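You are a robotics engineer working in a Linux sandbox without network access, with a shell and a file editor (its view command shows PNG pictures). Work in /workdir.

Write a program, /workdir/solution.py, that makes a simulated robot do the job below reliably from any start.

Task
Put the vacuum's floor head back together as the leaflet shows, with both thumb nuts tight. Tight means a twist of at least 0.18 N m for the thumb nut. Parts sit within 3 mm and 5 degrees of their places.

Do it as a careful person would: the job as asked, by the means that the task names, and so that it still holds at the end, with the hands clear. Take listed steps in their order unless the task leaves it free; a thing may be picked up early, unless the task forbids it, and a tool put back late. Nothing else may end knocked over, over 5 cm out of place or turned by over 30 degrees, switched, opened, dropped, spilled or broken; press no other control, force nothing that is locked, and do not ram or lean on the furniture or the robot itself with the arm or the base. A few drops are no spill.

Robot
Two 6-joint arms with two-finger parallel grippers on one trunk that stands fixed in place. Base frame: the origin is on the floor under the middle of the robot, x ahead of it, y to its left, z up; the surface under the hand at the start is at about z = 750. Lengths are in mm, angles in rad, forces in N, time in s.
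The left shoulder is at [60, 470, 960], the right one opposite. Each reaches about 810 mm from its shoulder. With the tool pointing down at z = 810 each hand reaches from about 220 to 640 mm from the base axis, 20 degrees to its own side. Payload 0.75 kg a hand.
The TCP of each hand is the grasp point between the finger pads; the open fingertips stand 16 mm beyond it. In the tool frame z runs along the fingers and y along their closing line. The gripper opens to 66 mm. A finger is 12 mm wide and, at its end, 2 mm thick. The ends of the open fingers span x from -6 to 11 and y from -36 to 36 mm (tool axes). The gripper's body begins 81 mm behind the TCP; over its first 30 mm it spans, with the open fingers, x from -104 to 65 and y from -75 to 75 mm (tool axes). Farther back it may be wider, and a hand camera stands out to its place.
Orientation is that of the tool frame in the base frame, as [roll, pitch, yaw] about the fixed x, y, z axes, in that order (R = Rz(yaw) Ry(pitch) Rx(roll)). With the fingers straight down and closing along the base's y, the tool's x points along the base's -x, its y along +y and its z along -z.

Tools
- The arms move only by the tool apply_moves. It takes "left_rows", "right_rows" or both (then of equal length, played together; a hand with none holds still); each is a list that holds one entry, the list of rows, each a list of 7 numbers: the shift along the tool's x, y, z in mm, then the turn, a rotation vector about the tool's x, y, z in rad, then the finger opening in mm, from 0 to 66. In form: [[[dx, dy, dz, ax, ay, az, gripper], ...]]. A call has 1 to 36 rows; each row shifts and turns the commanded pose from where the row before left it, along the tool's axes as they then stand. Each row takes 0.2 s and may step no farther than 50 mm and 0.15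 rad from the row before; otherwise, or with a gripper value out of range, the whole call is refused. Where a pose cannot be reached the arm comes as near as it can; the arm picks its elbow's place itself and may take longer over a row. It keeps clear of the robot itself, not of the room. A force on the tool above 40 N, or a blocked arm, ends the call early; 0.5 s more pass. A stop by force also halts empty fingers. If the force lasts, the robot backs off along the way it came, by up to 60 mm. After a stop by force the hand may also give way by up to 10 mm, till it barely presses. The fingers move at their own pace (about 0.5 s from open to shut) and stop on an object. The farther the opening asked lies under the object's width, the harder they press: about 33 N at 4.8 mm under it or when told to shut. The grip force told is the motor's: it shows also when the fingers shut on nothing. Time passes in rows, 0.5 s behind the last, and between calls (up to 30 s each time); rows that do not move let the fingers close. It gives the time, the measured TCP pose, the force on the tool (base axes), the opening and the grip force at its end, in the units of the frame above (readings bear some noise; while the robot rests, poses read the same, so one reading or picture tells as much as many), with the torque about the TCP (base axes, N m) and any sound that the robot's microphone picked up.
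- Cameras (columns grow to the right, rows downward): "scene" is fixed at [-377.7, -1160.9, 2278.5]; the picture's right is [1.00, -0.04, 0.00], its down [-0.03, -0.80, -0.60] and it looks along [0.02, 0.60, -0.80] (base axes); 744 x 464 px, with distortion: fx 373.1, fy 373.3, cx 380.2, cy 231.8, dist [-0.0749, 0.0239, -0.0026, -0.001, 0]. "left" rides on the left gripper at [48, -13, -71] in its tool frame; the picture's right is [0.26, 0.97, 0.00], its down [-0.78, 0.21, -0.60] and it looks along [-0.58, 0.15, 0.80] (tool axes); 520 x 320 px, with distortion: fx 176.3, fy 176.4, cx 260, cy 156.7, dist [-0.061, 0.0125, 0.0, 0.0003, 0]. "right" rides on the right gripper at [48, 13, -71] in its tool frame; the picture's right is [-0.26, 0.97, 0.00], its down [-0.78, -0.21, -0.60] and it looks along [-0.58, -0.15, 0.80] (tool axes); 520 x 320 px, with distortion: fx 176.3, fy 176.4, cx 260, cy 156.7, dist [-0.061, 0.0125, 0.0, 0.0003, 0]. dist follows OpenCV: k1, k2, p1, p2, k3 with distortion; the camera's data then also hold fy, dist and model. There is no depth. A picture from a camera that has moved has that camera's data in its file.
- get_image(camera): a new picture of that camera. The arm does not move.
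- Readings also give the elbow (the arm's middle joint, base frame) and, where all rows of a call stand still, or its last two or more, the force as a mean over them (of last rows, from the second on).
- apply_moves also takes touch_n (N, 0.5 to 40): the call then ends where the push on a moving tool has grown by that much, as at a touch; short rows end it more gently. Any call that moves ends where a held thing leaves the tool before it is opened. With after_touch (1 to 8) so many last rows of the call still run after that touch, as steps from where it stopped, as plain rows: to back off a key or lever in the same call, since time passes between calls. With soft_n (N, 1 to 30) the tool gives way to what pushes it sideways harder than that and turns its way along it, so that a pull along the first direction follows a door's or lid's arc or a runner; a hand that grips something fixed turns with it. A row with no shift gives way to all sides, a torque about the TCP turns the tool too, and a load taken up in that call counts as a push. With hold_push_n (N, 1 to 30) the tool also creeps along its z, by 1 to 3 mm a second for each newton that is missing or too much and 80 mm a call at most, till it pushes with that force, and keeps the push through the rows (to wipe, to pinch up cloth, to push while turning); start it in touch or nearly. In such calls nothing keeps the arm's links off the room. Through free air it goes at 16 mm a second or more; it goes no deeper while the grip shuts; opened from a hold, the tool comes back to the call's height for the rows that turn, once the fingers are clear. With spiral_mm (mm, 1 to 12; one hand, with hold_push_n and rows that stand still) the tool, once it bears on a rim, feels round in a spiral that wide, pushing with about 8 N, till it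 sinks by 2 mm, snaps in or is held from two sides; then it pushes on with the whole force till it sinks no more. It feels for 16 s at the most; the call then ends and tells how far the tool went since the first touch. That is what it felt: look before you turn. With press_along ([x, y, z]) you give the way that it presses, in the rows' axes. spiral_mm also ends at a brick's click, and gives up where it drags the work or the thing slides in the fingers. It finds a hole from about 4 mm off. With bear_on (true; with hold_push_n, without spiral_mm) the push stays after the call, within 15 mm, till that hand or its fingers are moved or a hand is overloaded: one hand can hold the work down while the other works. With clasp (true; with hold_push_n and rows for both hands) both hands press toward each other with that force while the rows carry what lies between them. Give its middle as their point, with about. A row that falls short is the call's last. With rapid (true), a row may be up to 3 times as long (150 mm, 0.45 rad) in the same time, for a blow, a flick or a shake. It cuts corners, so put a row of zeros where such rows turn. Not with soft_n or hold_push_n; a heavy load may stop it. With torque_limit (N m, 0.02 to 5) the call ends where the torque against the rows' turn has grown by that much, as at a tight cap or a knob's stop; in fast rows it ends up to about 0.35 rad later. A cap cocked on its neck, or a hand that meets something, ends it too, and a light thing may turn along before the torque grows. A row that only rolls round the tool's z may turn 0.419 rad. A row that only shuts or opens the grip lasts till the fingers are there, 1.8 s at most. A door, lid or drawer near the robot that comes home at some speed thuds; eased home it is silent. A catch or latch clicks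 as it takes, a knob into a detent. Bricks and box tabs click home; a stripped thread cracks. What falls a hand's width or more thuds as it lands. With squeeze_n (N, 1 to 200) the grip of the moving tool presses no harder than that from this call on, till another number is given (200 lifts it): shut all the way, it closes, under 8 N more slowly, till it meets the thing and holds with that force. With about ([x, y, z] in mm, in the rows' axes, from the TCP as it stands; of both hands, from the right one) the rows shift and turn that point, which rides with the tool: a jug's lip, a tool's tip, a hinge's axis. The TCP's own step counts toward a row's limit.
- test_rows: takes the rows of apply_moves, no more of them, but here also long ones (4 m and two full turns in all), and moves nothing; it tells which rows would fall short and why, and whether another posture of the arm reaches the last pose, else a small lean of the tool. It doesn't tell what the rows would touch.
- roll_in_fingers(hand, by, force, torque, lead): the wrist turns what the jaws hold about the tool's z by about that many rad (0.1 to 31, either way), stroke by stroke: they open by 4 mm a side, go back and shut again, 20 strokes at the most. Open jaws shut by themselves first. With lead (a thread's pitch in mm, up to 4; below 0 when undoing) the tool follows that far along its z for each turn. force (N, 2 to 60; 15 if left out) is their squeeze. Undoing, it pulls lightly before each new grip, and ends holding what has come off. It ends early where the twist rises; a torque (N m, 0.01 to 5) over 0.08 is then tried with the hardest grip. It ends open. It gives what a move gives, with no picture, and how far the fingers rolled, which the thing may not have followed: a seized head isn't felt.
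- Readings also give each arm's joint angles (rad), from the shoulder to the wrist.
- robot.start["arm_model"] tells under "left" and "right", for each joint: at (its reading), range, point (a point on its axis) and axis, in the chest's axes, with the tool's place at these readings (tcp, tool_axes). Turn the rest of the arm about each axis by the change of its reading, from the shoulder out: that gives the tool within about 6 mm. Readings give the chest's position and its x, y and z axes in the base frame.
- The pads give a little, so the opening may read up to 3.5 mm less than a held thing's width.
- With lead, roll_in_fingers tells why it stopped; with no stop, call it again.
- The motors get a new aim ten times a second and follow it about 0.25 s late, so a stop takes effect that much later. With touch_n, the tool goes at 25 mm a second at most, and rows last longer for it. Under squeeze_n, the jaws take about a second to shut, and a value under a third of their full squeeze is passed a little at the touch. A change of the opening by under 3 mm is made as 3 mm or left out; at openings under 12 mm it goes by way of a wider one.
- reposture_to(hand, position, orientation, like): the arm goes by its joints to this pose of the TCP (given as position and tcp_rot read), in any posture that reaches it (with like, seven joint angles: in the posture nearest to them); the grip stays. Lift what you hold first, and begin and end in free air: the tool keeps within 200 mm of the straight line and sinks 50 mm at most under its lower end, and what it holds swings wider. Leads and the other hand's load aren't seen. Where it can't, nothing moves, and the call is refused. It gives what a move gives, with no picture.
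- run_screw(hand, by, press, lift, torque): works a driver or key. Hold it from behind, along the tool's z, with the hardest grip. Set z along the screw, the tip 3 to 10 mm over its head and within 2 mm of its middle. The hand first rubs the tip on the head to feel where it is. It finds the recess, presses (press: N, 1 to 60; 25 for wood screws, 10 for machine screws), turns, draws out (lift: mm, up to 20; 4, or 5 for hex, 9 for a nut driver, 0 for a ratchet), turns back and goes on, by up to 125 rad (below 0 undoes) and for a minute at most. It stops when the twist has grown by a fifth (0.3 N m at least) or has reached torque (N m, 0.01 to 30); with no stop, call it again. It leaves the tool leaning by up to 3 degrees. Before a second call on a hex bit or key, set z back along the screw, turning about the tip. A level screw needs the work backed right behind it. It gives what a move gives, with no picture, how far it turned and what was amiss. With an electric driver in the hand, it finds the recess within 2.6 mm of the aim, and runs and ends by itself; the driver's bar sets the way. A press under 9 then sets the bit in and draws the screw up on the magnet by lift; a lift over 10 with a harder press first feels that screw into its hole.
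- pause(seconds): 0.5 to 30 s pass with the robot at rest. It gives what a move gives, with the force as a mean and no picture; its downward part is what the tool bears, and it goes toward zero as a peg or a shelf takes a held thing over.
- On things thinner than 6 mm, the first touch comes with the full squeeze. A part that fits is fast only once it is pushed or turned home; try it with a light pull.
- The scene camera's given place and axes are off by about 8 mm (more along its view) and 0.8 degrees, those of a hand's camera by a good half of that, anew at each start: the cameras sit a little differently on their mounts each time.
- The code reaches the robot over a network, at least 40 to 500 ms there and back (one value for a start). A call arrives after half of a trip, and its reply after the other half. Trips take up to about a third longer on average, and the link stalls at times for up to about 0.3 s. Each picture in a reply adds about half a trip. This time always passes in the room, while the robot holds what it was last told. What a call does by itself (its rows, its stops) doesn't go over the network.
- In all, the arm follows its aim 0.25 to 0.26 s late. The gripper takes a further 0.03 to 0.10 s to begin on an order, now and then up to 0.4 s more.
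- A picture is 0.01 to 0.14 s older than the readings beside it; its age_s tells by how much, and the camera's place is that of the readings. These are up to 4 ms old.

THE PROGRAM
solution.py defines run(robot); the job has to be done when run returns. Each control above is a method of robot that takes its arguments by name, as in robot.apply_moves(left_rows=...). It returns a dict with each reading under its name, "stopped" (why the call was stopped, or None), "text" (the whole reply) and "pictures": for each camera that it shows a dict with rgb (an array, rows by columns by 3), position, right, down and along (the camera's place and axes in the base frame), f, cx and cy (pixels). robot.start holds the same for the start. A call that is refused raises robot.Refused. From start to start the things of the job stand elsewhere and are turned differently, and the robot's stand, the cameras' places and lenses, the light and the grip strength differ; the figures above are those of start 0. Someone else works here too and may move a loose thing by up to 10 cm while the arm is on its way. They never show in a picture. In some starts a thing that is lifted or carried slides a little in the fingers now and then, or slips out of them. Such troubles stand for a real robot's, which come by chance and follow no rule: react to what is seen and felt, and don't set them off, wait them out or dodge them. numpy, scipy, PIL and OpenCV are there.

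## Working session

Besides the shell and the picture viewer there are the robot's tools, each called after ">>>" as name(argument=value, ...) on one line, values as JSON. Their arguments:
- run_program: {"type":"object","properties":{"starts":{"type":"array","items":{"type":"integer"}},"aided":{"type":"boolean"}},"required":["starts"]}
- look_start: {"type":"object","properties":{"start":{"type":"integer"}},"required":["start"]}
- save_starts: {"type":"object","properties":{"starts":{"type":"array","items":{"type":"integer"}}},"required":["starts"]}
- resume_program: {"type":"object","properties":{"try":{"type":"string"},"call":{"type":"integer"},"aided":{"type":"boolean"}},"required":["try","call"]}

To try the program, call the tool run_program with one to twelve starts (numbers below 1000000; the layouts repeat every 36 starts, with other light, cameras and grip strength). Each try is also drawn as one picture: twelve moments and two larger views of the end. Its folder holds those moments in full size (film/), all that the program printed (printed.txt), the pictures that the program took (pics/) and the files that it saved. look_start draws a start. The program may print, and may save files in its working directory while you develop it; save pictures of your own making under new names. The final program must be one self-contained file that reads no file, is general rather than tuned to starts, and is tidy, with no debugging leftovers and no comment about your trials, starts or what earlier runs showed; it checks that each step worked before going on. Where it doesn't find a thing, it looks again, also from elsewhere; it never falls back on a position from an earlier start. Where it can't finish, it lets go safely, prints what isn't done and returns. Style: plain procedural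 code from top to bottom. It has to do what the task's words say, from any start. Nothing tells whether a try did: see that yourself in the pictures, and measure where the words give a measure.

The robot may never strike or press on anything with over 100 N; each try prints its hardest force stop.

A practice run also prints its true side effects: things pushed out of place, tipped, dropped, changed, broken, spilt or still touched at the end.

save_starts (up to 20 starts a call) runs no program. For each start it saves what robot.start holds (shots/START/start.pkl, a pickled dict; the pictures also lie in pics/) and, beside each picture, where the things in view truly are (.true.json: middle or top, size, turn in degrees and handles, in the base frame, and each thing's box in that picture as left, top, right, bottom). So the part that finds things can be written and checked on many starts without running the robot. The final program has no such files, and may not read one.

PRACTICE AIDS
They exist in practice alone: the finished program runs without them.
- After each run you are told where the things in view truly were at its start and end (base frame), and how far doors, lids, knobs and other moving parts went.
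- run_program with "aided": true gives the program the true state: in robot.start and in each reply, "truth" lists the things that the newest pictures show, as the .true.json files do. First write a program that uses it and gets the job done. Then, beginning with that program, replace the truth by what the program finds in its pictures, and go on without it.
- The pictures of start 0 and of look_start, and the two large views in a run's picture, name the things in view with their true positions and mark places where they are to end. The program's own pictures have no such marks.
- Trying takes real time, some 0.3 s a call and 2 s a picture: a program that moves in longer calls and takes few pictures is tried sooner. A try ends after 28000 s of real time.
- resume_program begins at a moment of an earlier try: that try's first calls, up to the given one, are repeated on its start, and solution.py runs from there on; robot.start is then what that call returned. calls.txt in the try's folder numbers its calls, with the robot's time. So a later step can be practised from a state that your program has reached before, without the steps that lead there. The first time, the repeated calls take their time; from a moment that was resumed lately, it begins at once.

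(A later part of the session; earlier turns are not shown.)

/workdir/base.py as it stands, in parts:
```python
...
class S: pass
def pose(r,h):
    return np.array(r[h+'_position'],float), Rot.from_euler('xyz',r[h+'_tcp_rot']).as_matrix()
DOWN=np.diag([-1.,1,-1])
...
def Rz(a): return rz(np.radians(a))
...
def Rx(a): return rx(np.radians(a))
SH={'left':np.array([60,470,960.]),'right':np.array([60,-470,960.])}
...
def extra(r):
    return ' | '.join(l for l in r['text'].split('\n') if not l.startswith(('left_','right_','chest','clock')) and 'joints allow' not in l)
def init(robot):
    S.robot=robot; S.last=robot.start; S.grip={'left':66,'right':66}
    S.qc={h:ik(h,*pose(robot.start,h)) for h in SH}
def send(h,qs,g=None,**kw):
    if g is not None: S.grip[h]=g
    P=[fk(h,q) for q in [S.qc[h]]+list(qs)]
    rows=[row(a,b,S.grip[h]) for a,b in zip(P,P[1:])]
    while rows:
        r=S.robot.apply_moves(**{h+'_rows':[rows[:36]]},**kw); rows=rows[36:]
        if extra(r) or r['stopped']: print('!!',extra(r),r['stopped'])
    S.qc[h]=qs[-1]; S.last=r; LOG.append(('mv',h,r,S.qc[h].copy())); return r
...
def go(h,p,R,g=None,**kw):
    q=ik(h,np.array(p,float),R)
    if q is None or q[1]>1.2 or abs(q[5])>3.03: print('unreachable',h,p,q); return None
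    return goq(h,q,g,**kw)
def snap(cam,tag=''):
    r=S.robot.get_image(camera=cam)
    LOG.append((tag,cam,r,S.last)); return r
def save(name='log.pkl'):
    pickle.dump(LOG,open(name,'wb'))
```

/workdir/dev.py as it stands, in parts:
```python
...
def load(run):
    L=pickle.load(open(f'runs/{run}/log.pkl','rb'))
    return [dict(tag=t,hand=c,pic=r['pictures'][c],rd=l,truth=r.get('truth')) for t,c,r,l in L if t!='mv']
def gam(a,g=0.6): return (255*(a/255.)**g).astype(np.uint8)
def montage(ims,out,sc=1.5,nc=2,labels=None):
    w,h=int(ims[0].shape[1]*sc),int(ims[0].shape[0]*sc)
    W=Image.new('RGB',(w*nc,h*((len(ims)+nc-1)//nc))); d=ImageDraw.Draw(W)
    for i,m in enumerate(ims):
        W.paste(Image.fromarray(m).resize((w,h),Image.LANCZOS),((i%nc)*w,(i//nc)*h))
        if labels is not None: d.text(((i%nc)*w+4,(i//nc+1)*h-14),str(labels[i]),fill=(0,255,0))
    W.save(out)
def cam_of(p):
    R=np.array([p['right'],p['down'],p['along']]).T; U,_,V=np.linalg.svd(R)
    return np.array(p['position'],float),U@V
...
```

View /workdir/start0/pics/000_scene.png

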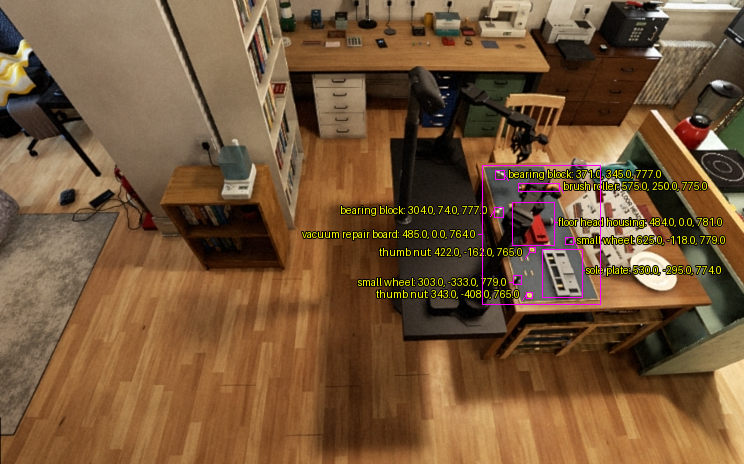

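```bash
cd /workdir && cat tab.py && python tab.py 2>&1 | head -60; cat e1.py; python -c "
from dev import *
D=load('008_start0')
montage([D[i]['pic']['rgb'] for i in (0,2,16,21,26,31,40,45)],'pics/a.png',1.5,2,labels=(0,2,16,21,26,31,40,45))
"
```

```text
import json,glob,sys,pickle
for s in range(36):
    seen={}
    try:
        for c in ['scene','left','right']:
            for t in json.load(open(f'shots/{s}/pics/000_{c}.true.json'))['things']:
                seen[(t['name'],tuple(t['centre']))]=t
    except FileNotFoundError: continue
    d=pickle.load(open(f'shots/{s}/start.pkl','rb'))
    print('start',s,d['left_position'],d['right_position'],d['chest position'],d['pictures']['scene']['position'],d['pictures']['scene']['f'],d['pictures']['left']['f'],d['pictures']['right']['f'])
    for k in sorted(seen):
        t=seen[k];print('   ',t['name'],t['centre'],t['size'],t['yaw'],t['tilt'],{a:b for a,b in t.items() if a not in('name','centre','size','yaw','tilt','box','foot_top_z')} or '')
start 0 [359.3, 213.8, 1030.5] [341.9, -80.2, 975.4] [0.1, -0.0, 960.0] [ -377.7 -1160.9  2278.5] 373.1 176.3 176.3
    bearing block [304.0, 74.0, 777.0] [12.0, 47.0, 36.0] 138.0 0 
    bearing block [371.0, 345.0, 777.0] [12.0, 47.0, 36.0] 52.0 0 
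    brush roller [575.0, 250.0, 775.0] [240.0, 31.0, 31.0] -178.0 0 
    floor head housing [484.0, 0.0, 781.0] [250.0, 183.0, 45.0] -90.0 0 
    small wheel [303.0, -333.0, 779.0] [32.0, 40.0, 40.0] -46.0 0 
    small wheel [625.0, -118.0, 779.0] [32.0, 40.0, 40.0] 130.0 0 
    sole plate [530.0, -295.0, 774.0] [250.0, 120.0, 15.0] -90.0 0 
    thumb nut [343.0, -408.0, 765.0] [26.0, 26.0, 12.0] -4.0 0 
    thumb nut [422.0, -162.0, 765.0] [26.0, 26.0, 12.0] 165.0 0 
    vacuum repair board [485.0, 0.0, 764.0] [880.0, 380.0, 28.0] -90.0 0 
start 1 [306.7, 176.9, 1083.2] [280.0, -69.6, 1061.4] [-0.1, -0.1, 960.1] [ -427.4 -1726.   2179.7] 457.2 176.3 176.3
    bearing block [311.0, 52.0, 777.0] [12.0, 47.0, 36.0] 84.0 0 
    bearing block [325.0, 236.0, 777.0] [12.0, 47.0, 36.0] 177.0 0 
    brush roller [523.0, 283.0, 775.0] [240.0, 31.0, 31.0] 132.0 0 
    floor head housing [484.0, 0.0, 781.0] [250.0, 183.0, 45.0] -90.0 0 
    small wheel [306.0, -222.0, 779.0] [32.0, 40.0, 40.0] -131.0 0 
    small wheel [315.0, -296.0, 779.0] [32.0, 40.0, 40.0] 13.0 0 
    sole plate [530.0, -295.0, 774.0] [250.0, 120.0, 15.0] -90.0 0 
    thumb nut [299.0, -351.0, 765.0] [26.0, 26.0, 12.0] 62.0 0 
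    thumb nut [432.0, -429.0, 765.0] [26.0, 26.0, 12.0] 55.0 0 
    vacuum repair board [485.0, 0.0, 764.0] [880.0, 380.0, 28.0] -90.0 0 
start 2 [354.5, 221.3, 1033.0] [339.4, -95.0, 1008.9] [-0.0, -0.2, 960.0] [ -307.7 -1286.7  2185.3] 378.1 176.3 176.3
    bearing block [282.0, 94.0, 768.0] [12.0, 47.0, 36.0] 12.0 0 
    bearing block [341.0, 284.0, 777.0] [12.0, 47.0, 36.0] -90.0 0 
    brush roller [460.0, 235.0, 775.0] [240.0, 31.0, 31.0] 178.0 0 
    floor head housing [484.0, -50.0, 781.0] [250.0, 183.0, 45.0] -90.0 0 
    small wheel [344.0, -390.0, 779.0] [32.0, 40.0, 40.0] 57.0 0 
    small wheel [409.0, -262.0, 779.0] [32.0, 40.0, 40.0] 46.0 0 
    sole plate [572.0, -345.0, 772.0] [250.0, 120.0, 15.0] -109.0 2 
    thumb nut [318.0, -308.0, 765.0] [26.0, 26.0, 12.0] -152.0 0 
    thumb nut [358.0, -190.0, 765.0] [26.0, 26.0, 12.0] -143.0 0 
    vacuum repair board [485.0, -50.0, 764.0] [880.0, 380.0, 28.0] -90.0 0 
start 3 [392.4, 289.9, 1023.8] [346.9, -58.5, 997.0] [0.2, 0.0, 959.9] [  -33.6 -1385.8  1892.9] 386.6 176.3 176.3
    bearing block [371.0, 125.0, 777.0] [12.0, 47.0, 36.0] 129.0 0 
    bearing block [402.0, 336.0, 777.0] [12.0, 47.0, 36.0] 68.0 0 
    brush roller [580.0, 270.0, 775.0] [240.0, 31.0, 31.0] -16.0 0 
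    floor head housing [534.0, 0.0, 781.0] [250.0, 183.0, 45.0] -90.0 0 
    small wheel [362.0, -208.0, 779.0] [32.0, 40.0, 40.0] -9.0 0 
    small wheel [372.0, 28.0, 779.0] [32.0, 40.0, 40.0] 52.0 0 
    sole plate [580.0, -295.0, 774.0] [250.0, 120.0, 15.0] -90.0 0 
    thumb nut [364.0, -156.0, 765.0] [26.0, 26.0, 12.0] -123.0 0 
    thumb nut [655.0, -135.0, 765.0] [26.0, 26.0, 12.0] 64.0 0 
    vacuum repair board [535.0, 0.0, 764.0] [880.0, 380.0, 28.0] -90.0 0 
start 4 [305.2, 180.7, 1065.3] [346.1, -64.7, 975.1] [-0.1, 0.1, 960.0] [ -334.5 -1572.1  1633. ] 380.6 176.3 176.3
    bearing block [313.0, 188.0, 777.0] [12.0, 47.0, 36.0] 29.0 0 
    bearing block [346.0, 14.0, 777.0] [12.0, 47.0, 36.0] 178.0 0 
    brush roller [435.0, 286.0, 775.0] [240.0, 31.0, 31.0] -47.0 9 
    floor head housing [484.0, 50.0, 781.0] [250.0, 183.0, 45.0] -90.0 0 
    small wheel [347.0, -99.0, 779.0] [32.0, 40.0, 40.0] 139.0 0 
    small wheel [369.0, -382.0, 779.0] [32.0, 40.0, 40.0] 124.0 0 
    sole plate [530.0, -245.0, 774.0] [250.0, 120.0, 15.0] -90.0 0 
    thumb nut [379.0, -309.0, 765.0] [26.0, 26.0, 12.0] -61.0 0 
    thumb nut [432.0, -207.0, 765.0] [26.0, 26.0, 12.0] -180.0 0 
    vacuum repair board [485.0, 50.0, 764.0] [880.0, 380.0, 28.0] -90.0 0 
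start 5 [352.0, 225.9, 1027.1] [341.6, -83.0, 975.5] [0.0, 0.1, 960.0] [ -155.9 -1154.6  2153.7] 386.1 176.3 176.3
    bearing block [331.0, 259.0, 777.0] [12.0, 47.0, 36.0] 29.0 0 
    bearing block [334.0, 101.0, 777.0] [12.0, 47.0, 36.0] 29.0 0 
    brush roller [519.0, 425.0, 775.0] [240.0, 31.0, 31.0] 134.0 0 
    floor head housing [484.0, 50.0, 781.0] [250.0, 183.0, 45.0] -90.0 0 
OFF=np.array([-7.94,0.15,-7.49,19.11,58.93,-26.69])/1000
def tgo(p,R,g=None,**kw):
    q=ik('right',np.array(p,float)-[9,0,0],R)-OFF
    r=goq('right',q,g,**kw); rep(r); return r
def rep(r):
    p,R=fk('right',ik('right',*pose(r,'right'))+OFF); print('true~',p+[9,0,0],r['right_ft_force'],r['right_grip_width'],r['stopped'])
def things():
    r=snap('scene'); print([(t['name'][:9],t['centre'],t['yaw']) for t in r['truth']['things'] if t['name'][0] in 'fv'] if isinstance(r['truth'],dict) else [(t['name'][:9],t['centre'],t['yaw']) for t in r['truth'] if t['name'][0] in 'fv'])
def run(robot):
    init(robot)
    for h,s in (('left',1),('right',-1)):
        for P,R in (([330,s*400,900],Rz(s*90)@DOWN),([330,s*300,860],Rz(180*-s)@Rz(s*20)@DOWN)):
            go(h,P,R)
            for g in (66,48,32,20,10,0):
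                send(h,[S.qc[h]]*5,g); snap(h,'finger')
            send(h,[S.qc[h]]*4,66)
        go(h,[330,s*300,950],DOWN)
    R=Rz(90)@DOWN
    tgo([397,-30,860],R,30); tgo([397,-30,800],R,30); tgo([397,-30,795],R,30)
    snap('right','g')
    rep(send('right',[S.qc['right']]*5,0)); things()
    for i in range(1,7):
        tgo([397-6*i,-30,795],R); 
        if i%2==0: things()
    tgo([397,-30,795],R); things()
    for i in range(1,4):
        tgo([397,-30,795+12*i],R); print(robot.pause(seconds=1)['right_ft_force']); things()
    snap('right','g')
    tgo([397,-30,795],R)
    rep(send('right',[S.qc['right']]*5,30)); tgo([397,-30,880],R)
    save()
```

View /workdir/pics/a.png

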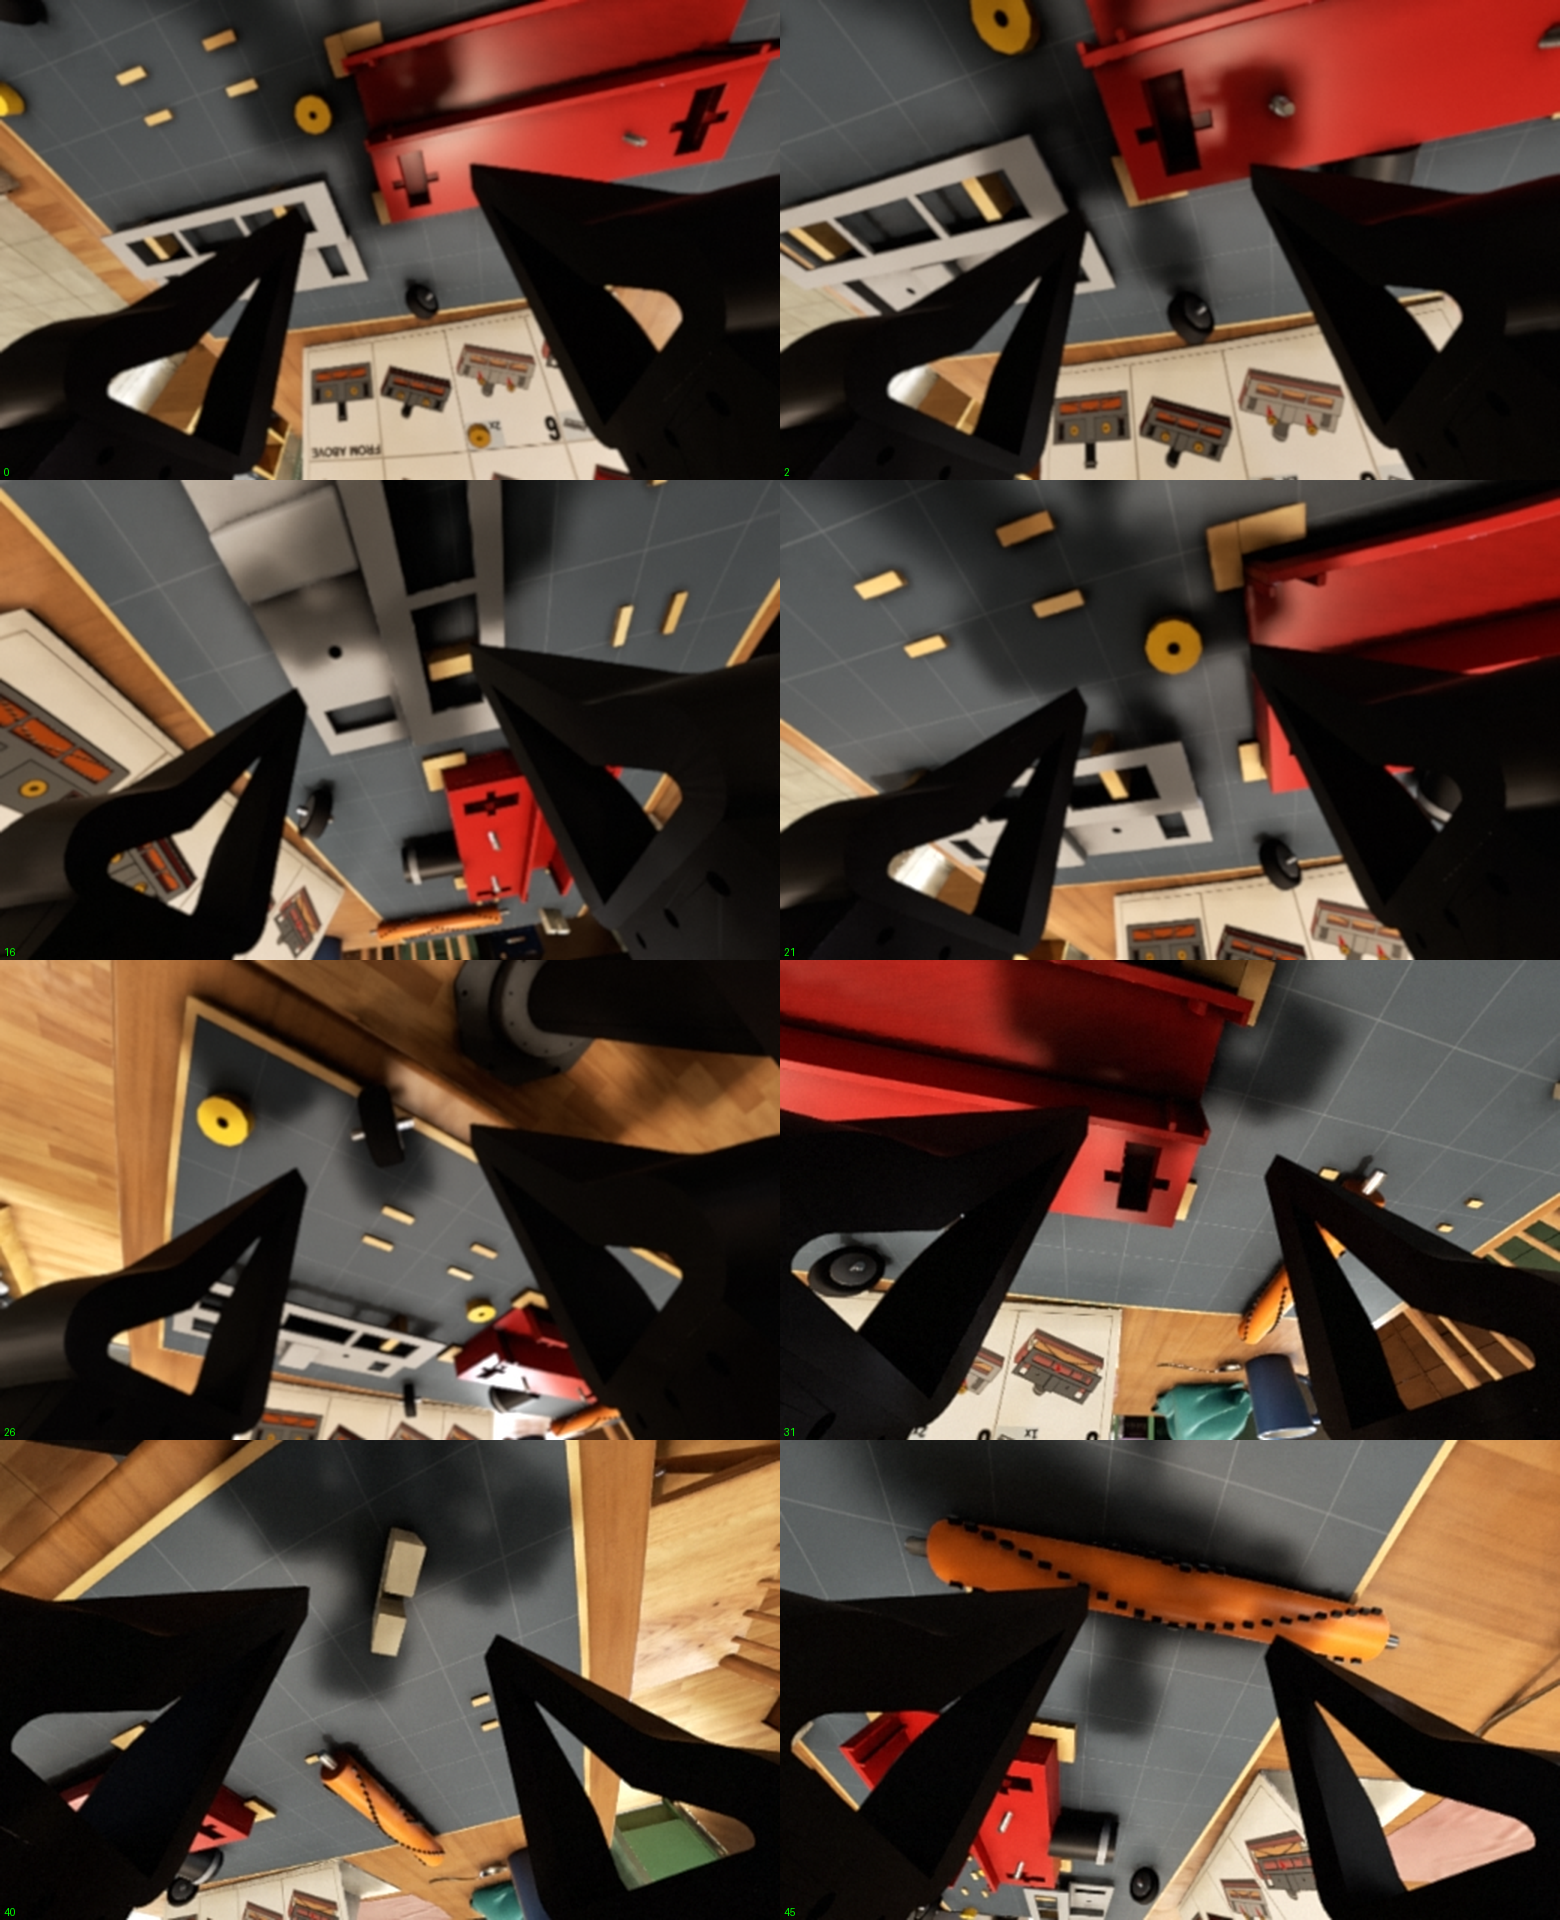

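```bash
cd /workdir && python tab.py | grep board | awk '{print $4,$5}' | sort | uniq -c; python -c "
from dev import *
D=load('009_start0')
for i,d in enumerate(D[:24]): print(i,d['hand'],d['rd'][d['hand']+'_grip_width'])
D8=load('008_start0')
ims=[]
for h in ('left','right'):
    a=np.array([d['pic']['rgb'] for d in D8 if d['hand']==h]).astype(float)
    m=a.mean(0); im=(255*np.clip(m/110,0,1)**.6).astype(np.uint8)
    im=cv2.resize(im,None,fx=3,fy=3,interpolation=cv2.INTER_CUBIC)[240:]
    for u in range(0,520,20): cv2.putText(im,str(u),(u*3,10),0,.35,(0,0,255)); 
    for v in range(80,320,20): cv2.putText(im,str(v),(0,v*3-240),0,.35,(0,255,0))
    for u in range(0,520,20):
        for v in range(80,320,20): cv2.circle(im,(u*3+1,v*3-240+1),1,(0,200,0),-1)
    ims.append(im)
Image.fromarray(np.vstack(ims)).save('pics/a.png')
"
```

```text
      9 [485.0, -50.0,
      4 [485.0, 0.0,
      2 [485.0, 100.0,
      8 [485.0, 50.0,
      3 [535.0, -50.0,
      3 [535.0, 0.0,
      1 [535.0, 100.0,
      4 [535.0, 50.0,
      1 [585.0, 100.0,
0 left 65.9
1 left 48.1
2 left 32.1
3 left 20.0
4 left 10.0
5 left 0.0
6 left 65.9
7 left 48.1
8 left 32.1
9 left 20.0
10 left 10.0
11 left 0.0
12 right 65.9
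13 right 48.1
14 right 32.1
15 right 20.0
16 right 10.0
17 right 0.0
18 right 65.9
19 right 48.1
20 right 32.1
21 right 20.0
22 right 10.0
23 right 0.0
```

View /workdir/pics/a.png

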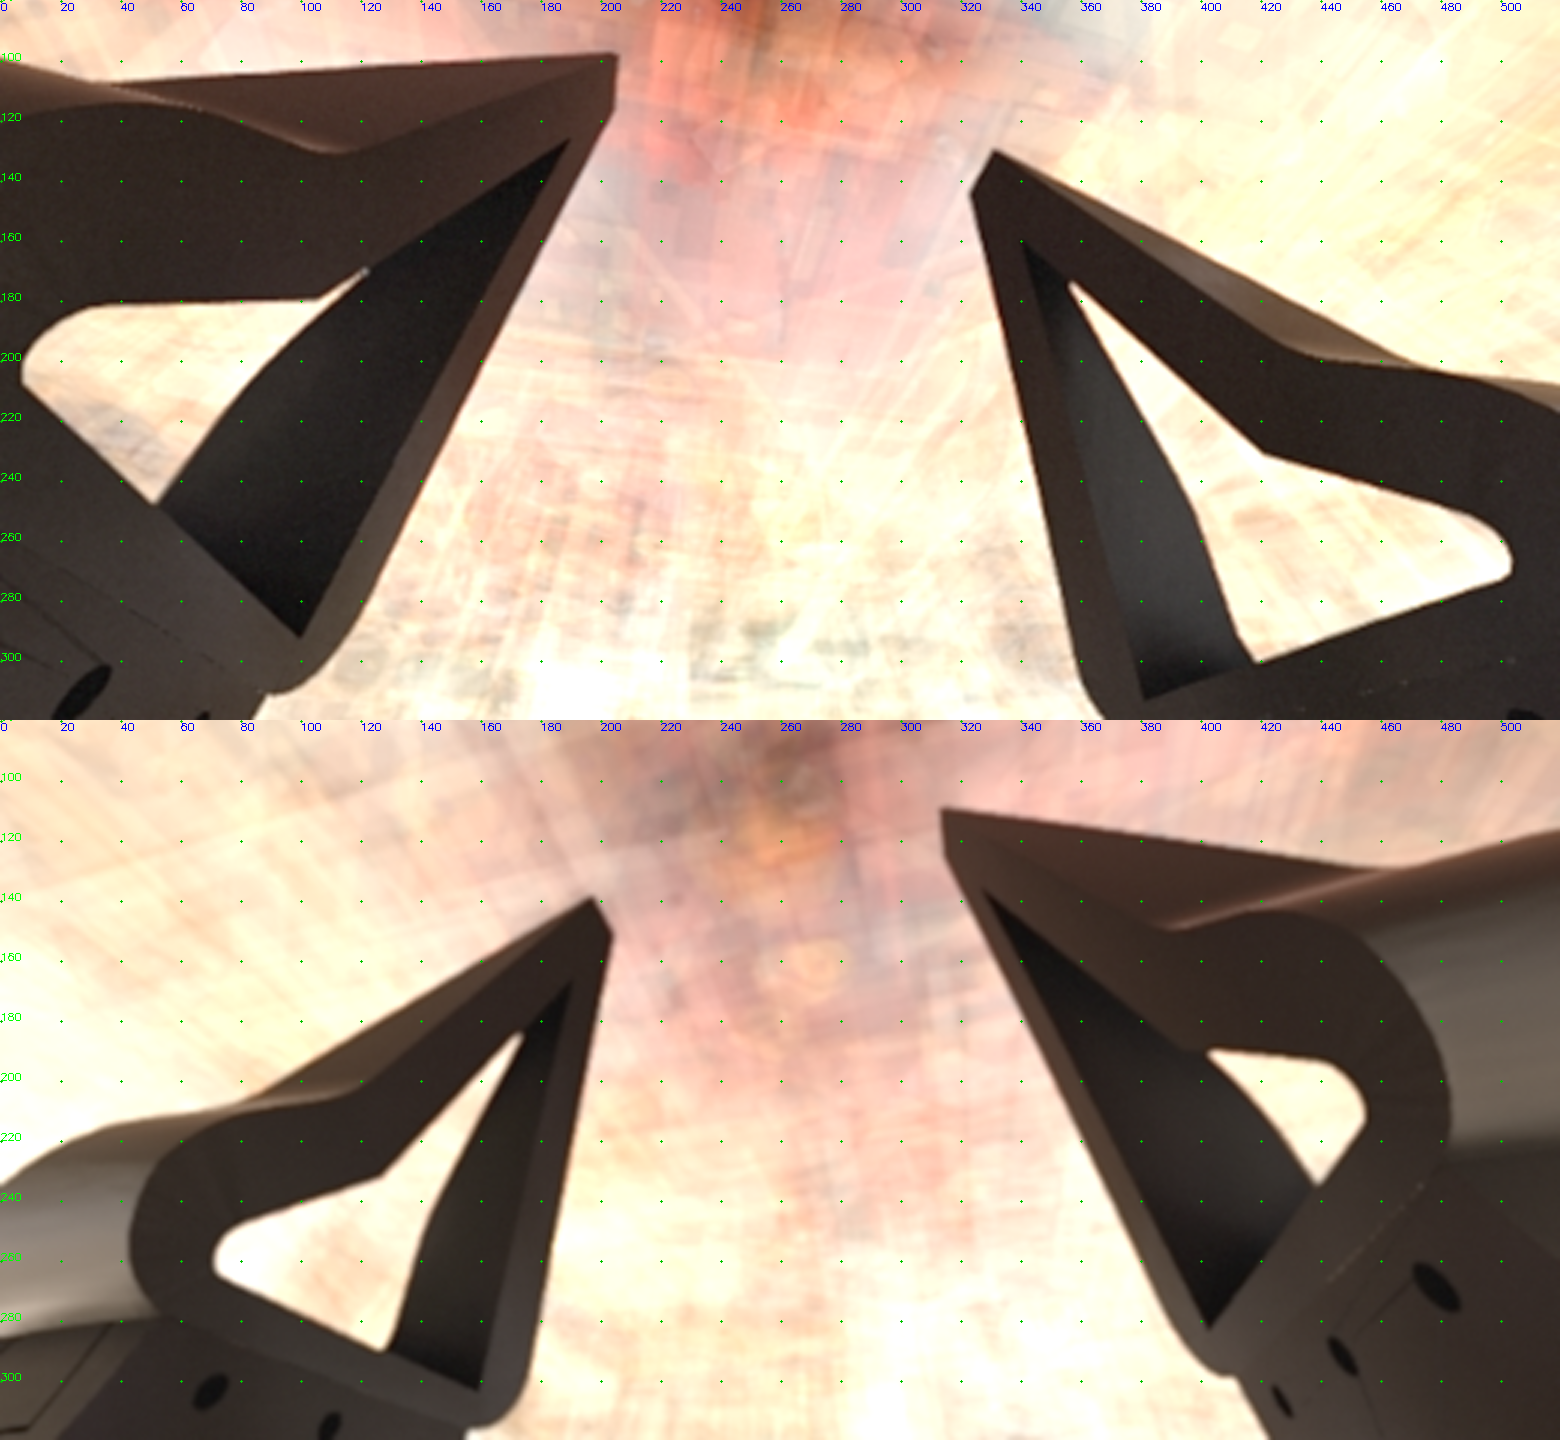

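```bash
cd /workdir && cat > e2.py <<'E'
OFF={'right':np.array([-7.94,0.15,-7.49,19.11,58.93,-26.69])/1000}
def things():
    r=snap('scene'); T=r['truth']['things'] if isinstance(r['truth'],dict) else r['truth']
    print([(t['name'][:9],t['centre'],t['yaw']) for t in T if t['name'][0] in 'vs'])
def run(robot):
    init(robot)
    go('right',[380,-200,950],DOWN); go('left',[380,250,950],DOWN)
    go('right',[380,-130,900],Rx(70)@DOWN)
    for yaw in (0,90,-90,-180+20):
        go('left',[380,30,860],Rz(yaw)@DOWN,66); send('left',[S.qc['left']]*3); snap('right','side'); snap('left','l')
        send('left',[S.qc['left']]*5,0); snap('right','side')
    go('left',[380,250,900],DOWN); go('right',[380,-250,900],DOWN,0)
    things()
    P={'left':[440,185,790],'right':[400,-250,790]}
    for h in SH: go(h,P[h],DOWN,0); send(h,[S.qc[h]]*2)
    for h in SH:
        r=robot.apply_moves(**{h+'_rows':[[[0,0,4,0,0,0,0]]*10]},touch_n=6); print(h,r['stopped'],extra(r),pose(r,h)[0],r[h+'_ft_force'])
    for dz in (10,15,15):
        r=robot.apply_moves(left_rows=[[[0,0,dz/3,0,0,0,0]]*3+[[0]*7]*2],right_rows=[[[0,0,dz/3,0,0,0,0]]*3+[[0]*7]*2]); print('press',r['stopped'],extra(r),[(pose(r,h)[0],r[h+'_ft_force']) for h in SH])
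        r=robot.apply_moves(left_rows=[[[4,0,0,0,0,0,0]]*8+[[0]*7]*2],right_rows=[[[4,0,0,0,0,0,0]]*8+[[0]*7]*2]); print('pull',r['stopped'],extra(r),[(pose(r,h)[0],r[h+'_ft_force']) for h in SH])
        things()
        if dz==10:
            r=robot.apply_moves(left_rows=[[[-4,0,0,0,0,0,0]]*8+[[0]*7]*2],right_rows=[[[-4,0,0,0,0,0,0]]*8+[[0]*7]*2]); print('back',r['stopped'],extra(r),[(pose(r,h)[0],r[h+'_ft_force']) for h in SH])
    r=robot.apply_moves(left_rows=[[[0,4,0,0,0,0,0]]*12+[[0]*7]*2],right_rows=[[[0,4,0,0,0,0,0]]*12+[[0]*7]*2]); print('side',r['stopped'],extra(r),[(pose(r,h)[0],r[h+'_ft_force']) for h in SH])
    things(); snap('left','x'); snap('right','x')
    r=robot.apply_moves(left_rows=[[[0,0,-15,0,0,0,0]]*8],right_rows=[[[0,0,-15,0,0,0,0]]*8])
    things()
    save()
E
cat base.py e2.py > solution.py; python - <<'E'
from dev import *
for s in range(0,36,5):
    d=pickle.load(open(f'shots/{s}/start.pkl','rb'))
    for h in SH:
        p,R=pose(d,h); c,Rc=cam_of(d['pictures'][h]); pic=d['pictures'][h]
        print(s,h,R.T@(c-p),np.degrees(Rot.from_matrix(R.T@Rc).as_rotvec()),pic['f'],pic['cx'],pic['cy'],pic['dist'])
E
```

```text
0 left [ 47.18 -11.55 -71.17] [-31.23 -24.04  72.35] 176.3 260.0 156.7 [-0.06  0.01  0.    0.    0.  ]
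0 right [ 48.38  13.07 -71.49] [-25.77 -33.4  100.79] 176.3 260.0 156.7 [-0.06  0.01  0.    0.    0.  ]
5 left [ 47.12 -11.61 -71.12] [-31.3  -24.    72.43] 176.3 260.0 156.7 [-0.06  0.01  0.    0.    0.  ]
5 right [ 48.38  12.97 -71.49] [-25.79 -33.34 100.75] 176.3 260.0 156.7 [-0.06  0.01  0.    0.    0.  ]
10 left [ 46.92 -11.58 -71.31] [-31.14 -23.98  72.46] 176.3 260.0 156.7 [-0.06  0.01  0.    0.    0.  ]
10 right [ 48.12  13.21 -71.31] [-25.73 -33.39 100.86] 176.3 260.0 156.7 [-0.06  0.01  0.    0.    0.  ]
15 left [ 47.26 -11.21 -71.35] [-31.1  -24.05  72.47] 176.3 260.0 156.7 [-0.06  0.01  0.    0.    0.  ]
15 right [ 48.23  13.17 -71.27] [-25.72 -33.44 100.78] 176.3 260.0 156.7 [-0.06  0.01  0.    0.    0.  ]
20 left [ 47.08 -11.46 -71.44] [-31.15 -24.    72.47] 176.3 260.0 156.7 [-0.06  0.01  0.    0.    0.  ]
20 right [ 48.49  12.95 -71.09] [-25.66 -33.46 100.78] 176.3 260.0 156.7 [-0.06  0.01  0.    0.    0.  ]
25 left [ 47.07 -11.42 -71.24] [-31.12 -23.98  72.51] 176.3 260.0 156.7 [-0.06  0.01  0.    0.    0.  ]
25 right [ 48.55  13.04 -71.41] [-25.76 -33.35 100.86] 176.3 260.0 156.7 [-0.06  0.01  0.    0.    0.  ]
30 left [ 47.35 -11.52 -71.16] [-31.1  -23.98  72.53] 176.3 260.0 156.7 [-0.06  0.01  0.    0.    0.  ]
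30 right [ 48.61  13.1  -71.55] [-25.69 -33.42 100.92] 176.3 260.0 156.7 [-0.06  0.01  0.    0.    0.  ]
35 left [ 47.16 -11.42 -71.42] [-31.15 -23.96  72.42] 176.3 260.0 156.7 [-0.06  0.01  0.    0.    0.  ]
35 right [ 48.08  13.22 -71.51] [-25.72 -33.37 100.81] 176.3 260.0 156.7 [-0.06  0.01  0.    0.    0.  ]
```

>>> run_program(starts=[0], aided=true)

```text
start 0: the program ran to its end; ended at 93 s after 52 calls; force stops 2, the hardest at 40 N; side effects: none; picture: runs/010_start0/film.png
truly, at the start (base frame, mm): bearing block middle [371.0, 345.0, 777.0], turned 52.0 degrees; small wheel middle [303.0, -333.0, 779.0], turned -46.0 degrees; bearing block middle [304.0, 74.0, 777.0], turned 138.0 degrees; small wheel middle [625.0, -118.0, 779.0], turned 130.0 degrees; brush roller middle [575.0, 250.0, 775.0], turned -178.0 degrees; sole plate middle [530.0, -295.0, 774.0], turned -90.0 degrees; thumb nut middle [343.0, -408.0, 765.0], turned -4.0 degrees; thumb nut middle [422.0, -162.0, 765.0], turned 165.0 degrees; floor head housing middle [484.0, 0.0, 781.0], turned -90.0 degrees; vacuum repair board middle [485.0, 0.0, 764.0], turned -90.0 degrees
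truly, at the end (base frame, mm): bearing block middle [371.0, 345.0, 777.0], turned 52.0 degrees; small wheel middle [303.0, -333.0, 779.0], turned -46.0 degrees; bearing block middle [304.0, 74.0, 777.0], turned 138.0 degrees; small wheel middle [625.0, -118.0, 779.0], turned 130.0 degrees; brush roller middle [575.0, 250.0, 775.0], turned -178.0 degrees; sole plate middle [530.0, -295.0, 774.0], turned -90.0 degrees; thumb nut middle [343.0, -408.0, 765.0], turned -4.0 degrees; thumb nut middle [422.0, -162.0, 765.0], turned 165.0 degrees; floor head housing middle [483.0, 0.0, 781.0], turned -90.0 degrees; vacuum repair board middle [485.0, 0.0, 764.0], turned -90.0 degrees
3, -3.7, 6.3]), (array([ 385.5, -242.5,  775.1]), [11.2, 2.8, 8.0])]
[('small whe', [303.0, -333.0, 779.0], -46.0), ('small whe', [625.0, -118.0, 779.0], 130.0), ('sole plat', [530.0, -295.0, 774.0], -90.0), ('vacuum re', [485.0, 0.0, 764.0], -90.0)]
back None  [(array([436.8, 182.2, 775.3]), [-12.5, 6.5, 12.2]), (array([ 397. , -237.5,  774.5]), [-13.0, -6.9, 20.1])]
press stopped in row 4 (right hand): the force on the tool passed its limit at 40 N (the readings are from after the stop); the commanded pose is now the measured one stops so far: 1, the hardest at 40 N | stopped in row 4 (right hand): the force on the tool passed its limit at 40 N (the readings are from after the stop); the commanded pose is now the measured one [(array([436.9, 181.7, 775.6]), [-2.4, 0.9, 1.6]), (array([ 398.2, -235. ,  775.1]), [0.4, 1.5, 1.4])]
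pull None stops so far: 1, the hardest at 40 N [(array([413.1, 185.7, 776. ]), [9.9, -4.2, 0.0]), (array([ 372.3, -239.3,  775.1]), [8.7, 3.6, -0.2])]
[('small whe', [303.0, -333.0, 779.0], -46.0), ('small whe', [625.0, -118.0, 779.0], 130.0), ('sole plat', [530.0, -295.0, 774.0], -90.0), ('vacuum re', [485.0, 0.0, 764.0], -90.0)]
press None stops so far: 1, the hardest at 40 N [(array([413.7, 185.7, 775.1]), [-0.5, 3.9, 21.6]), (array([ 372.7, -239.2,  774.7]), [-4.9, -5.6, 31.2])]
pull None stops so far: 1, the hardest at 40 N [(array([398.7, 185.3, 776.2]), [11.8, -2.9, 12.3]), (array([ 361.1, -236.6,  775.5]), [13.8, 0.4, 17.3])]
[('small whe', [303.0, -333.0, 779.0], -46.0), ('small whe', [625.0, -118.0, 779.0], 130.0), ('sole plat', [530.0, -295.0, 774.0], -90.0), ('vacuum re', [485.0, 0.0, 764.0], -90.0)]
side stopped in row 13 (right hand): the force on the tool passed its limit at 40 N (the readings are from after the stop); the commanded pose is now the measured one stops so far: 2, the hardest at 40 N | stopped in row 13 (right hand): the force on the tool passed its limit at 40 N (the readings are from after the stop); the commanded pose is now the measured one [(array([379.4, 208.4, 776.6]), [-4.7, 6.3, 2.0]), (array([ 357.2, -217.9,  775.1]), [2.2, 0.1, 4.2])]
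[('small whe', [303.0, -333.0, 779.0], -46.0), ('small whe', [625.0, -118.0, 779.0], 130.0), ('sole plat', [530.0, -295.0, 774.0], -90.0), ('vacuum re', [485.0, 0.0, 764.0], -90.0)]
[('small whe', [303.0, -333.0, 779.0], -46.0), ('small whe', [625.0, -118.0, 779.0], 130.0), ('sole plat', [530.0, -295.0, 774.0], -90.0), ('vacuum re', [485.0, 0.0, 764.0], -90.0)]
```

```bash
cd /workdir && cut -c1-330 runs/010_start0/printed.txt | grep -v "^\[('small" | head -30; python -c "
from dev import *
D=load('010_start0')
montage([gam(d['pic']['rgb'][:220,100:420],.55) for d in D if d['tag']=='side'],'pics/a.png',2.4,2)
"
```

```text
left stopped in row 7 (left hand): the force on the tool changed by as much as was asked; the commanded pose now lies on the row's line, as far along as the tool got stopped in row 7 (left hand): the force on the tool changed by as much as was asked; the commanded pose now lies on the row's line, as far along as the tool got [44
right stopped in row 8 (right hand): the force on the tool changed by as much as was asked; the commanded pose now lies on the row's line, as far along as the tool got stopped in row 8 (right hand): the force on the tool changed by as much as was asked; the commanded pose now lies on the row's line, as far along as the tool got 
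press None  [(array([442.7, 186.6, 775.4]), [-5.3, 4.2, 12.3]), (array([ 404.1, -241.7,  774.6]), [-3.7, -2.9, 14.9])]
pull None  [(array([426.4, 189.7, 776. ]), [11.3, -3.7, 6.3]), (array([ 385.5, -242.5,  775.1]), [11.2, 2.8, 8.0])]
back None  [(array([436.8, 182.2, 775.3]), [-12.5, 6.5, 12.2]), (array([ 397. , -237.5,  774.5]), [-13.0, -6.9, 20.1])]
press stopped in row 4 (right hand): the force on the tool passed its limit at 40 N (the readings are from after the stop); the commanded pose is now the measured one stops so far: 1, the hardest at 40 N | stopped in row 4 (right hand): the force on the tool passed its limit at 40 N (the readings are from after the stop); the co
pull None stops so far: 1, the hardest at 40 N [(array([413.1, 185.7, 776. ]), [9.9, -4.2, 0.0]), (array([ 372.3, -239.3,  775.1]), [8.7, 3.6, -0.2])]
press None stops so far: 1, the hardest at 40 N [(array([413.7, 185.7, 775.1]), [-0.5, 3.9, 21.6]), (array([ 372.7, -239.2,  774.7]), [-4.9, -5.6, 31.2])]
pull None stops so far: 1, the hardest at 40 N [(array([398.7, 185.3, 776.2]), [11.8, -2.9, 12.3]), (array([ 361.1, -236.6,  775.5]), [13.8, 0.4, 17.3])]
side stopped in row 13 (right hand): the force on the tool passed its limit at 40 N (the readings are from after the stop); the commanded pose is now the measured one stops so far: 2, the hardest at 40 N | stopped in row 13 (right hand): the force on the tool passed its limit at 40 N (the readings are from after the stop); the c
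```

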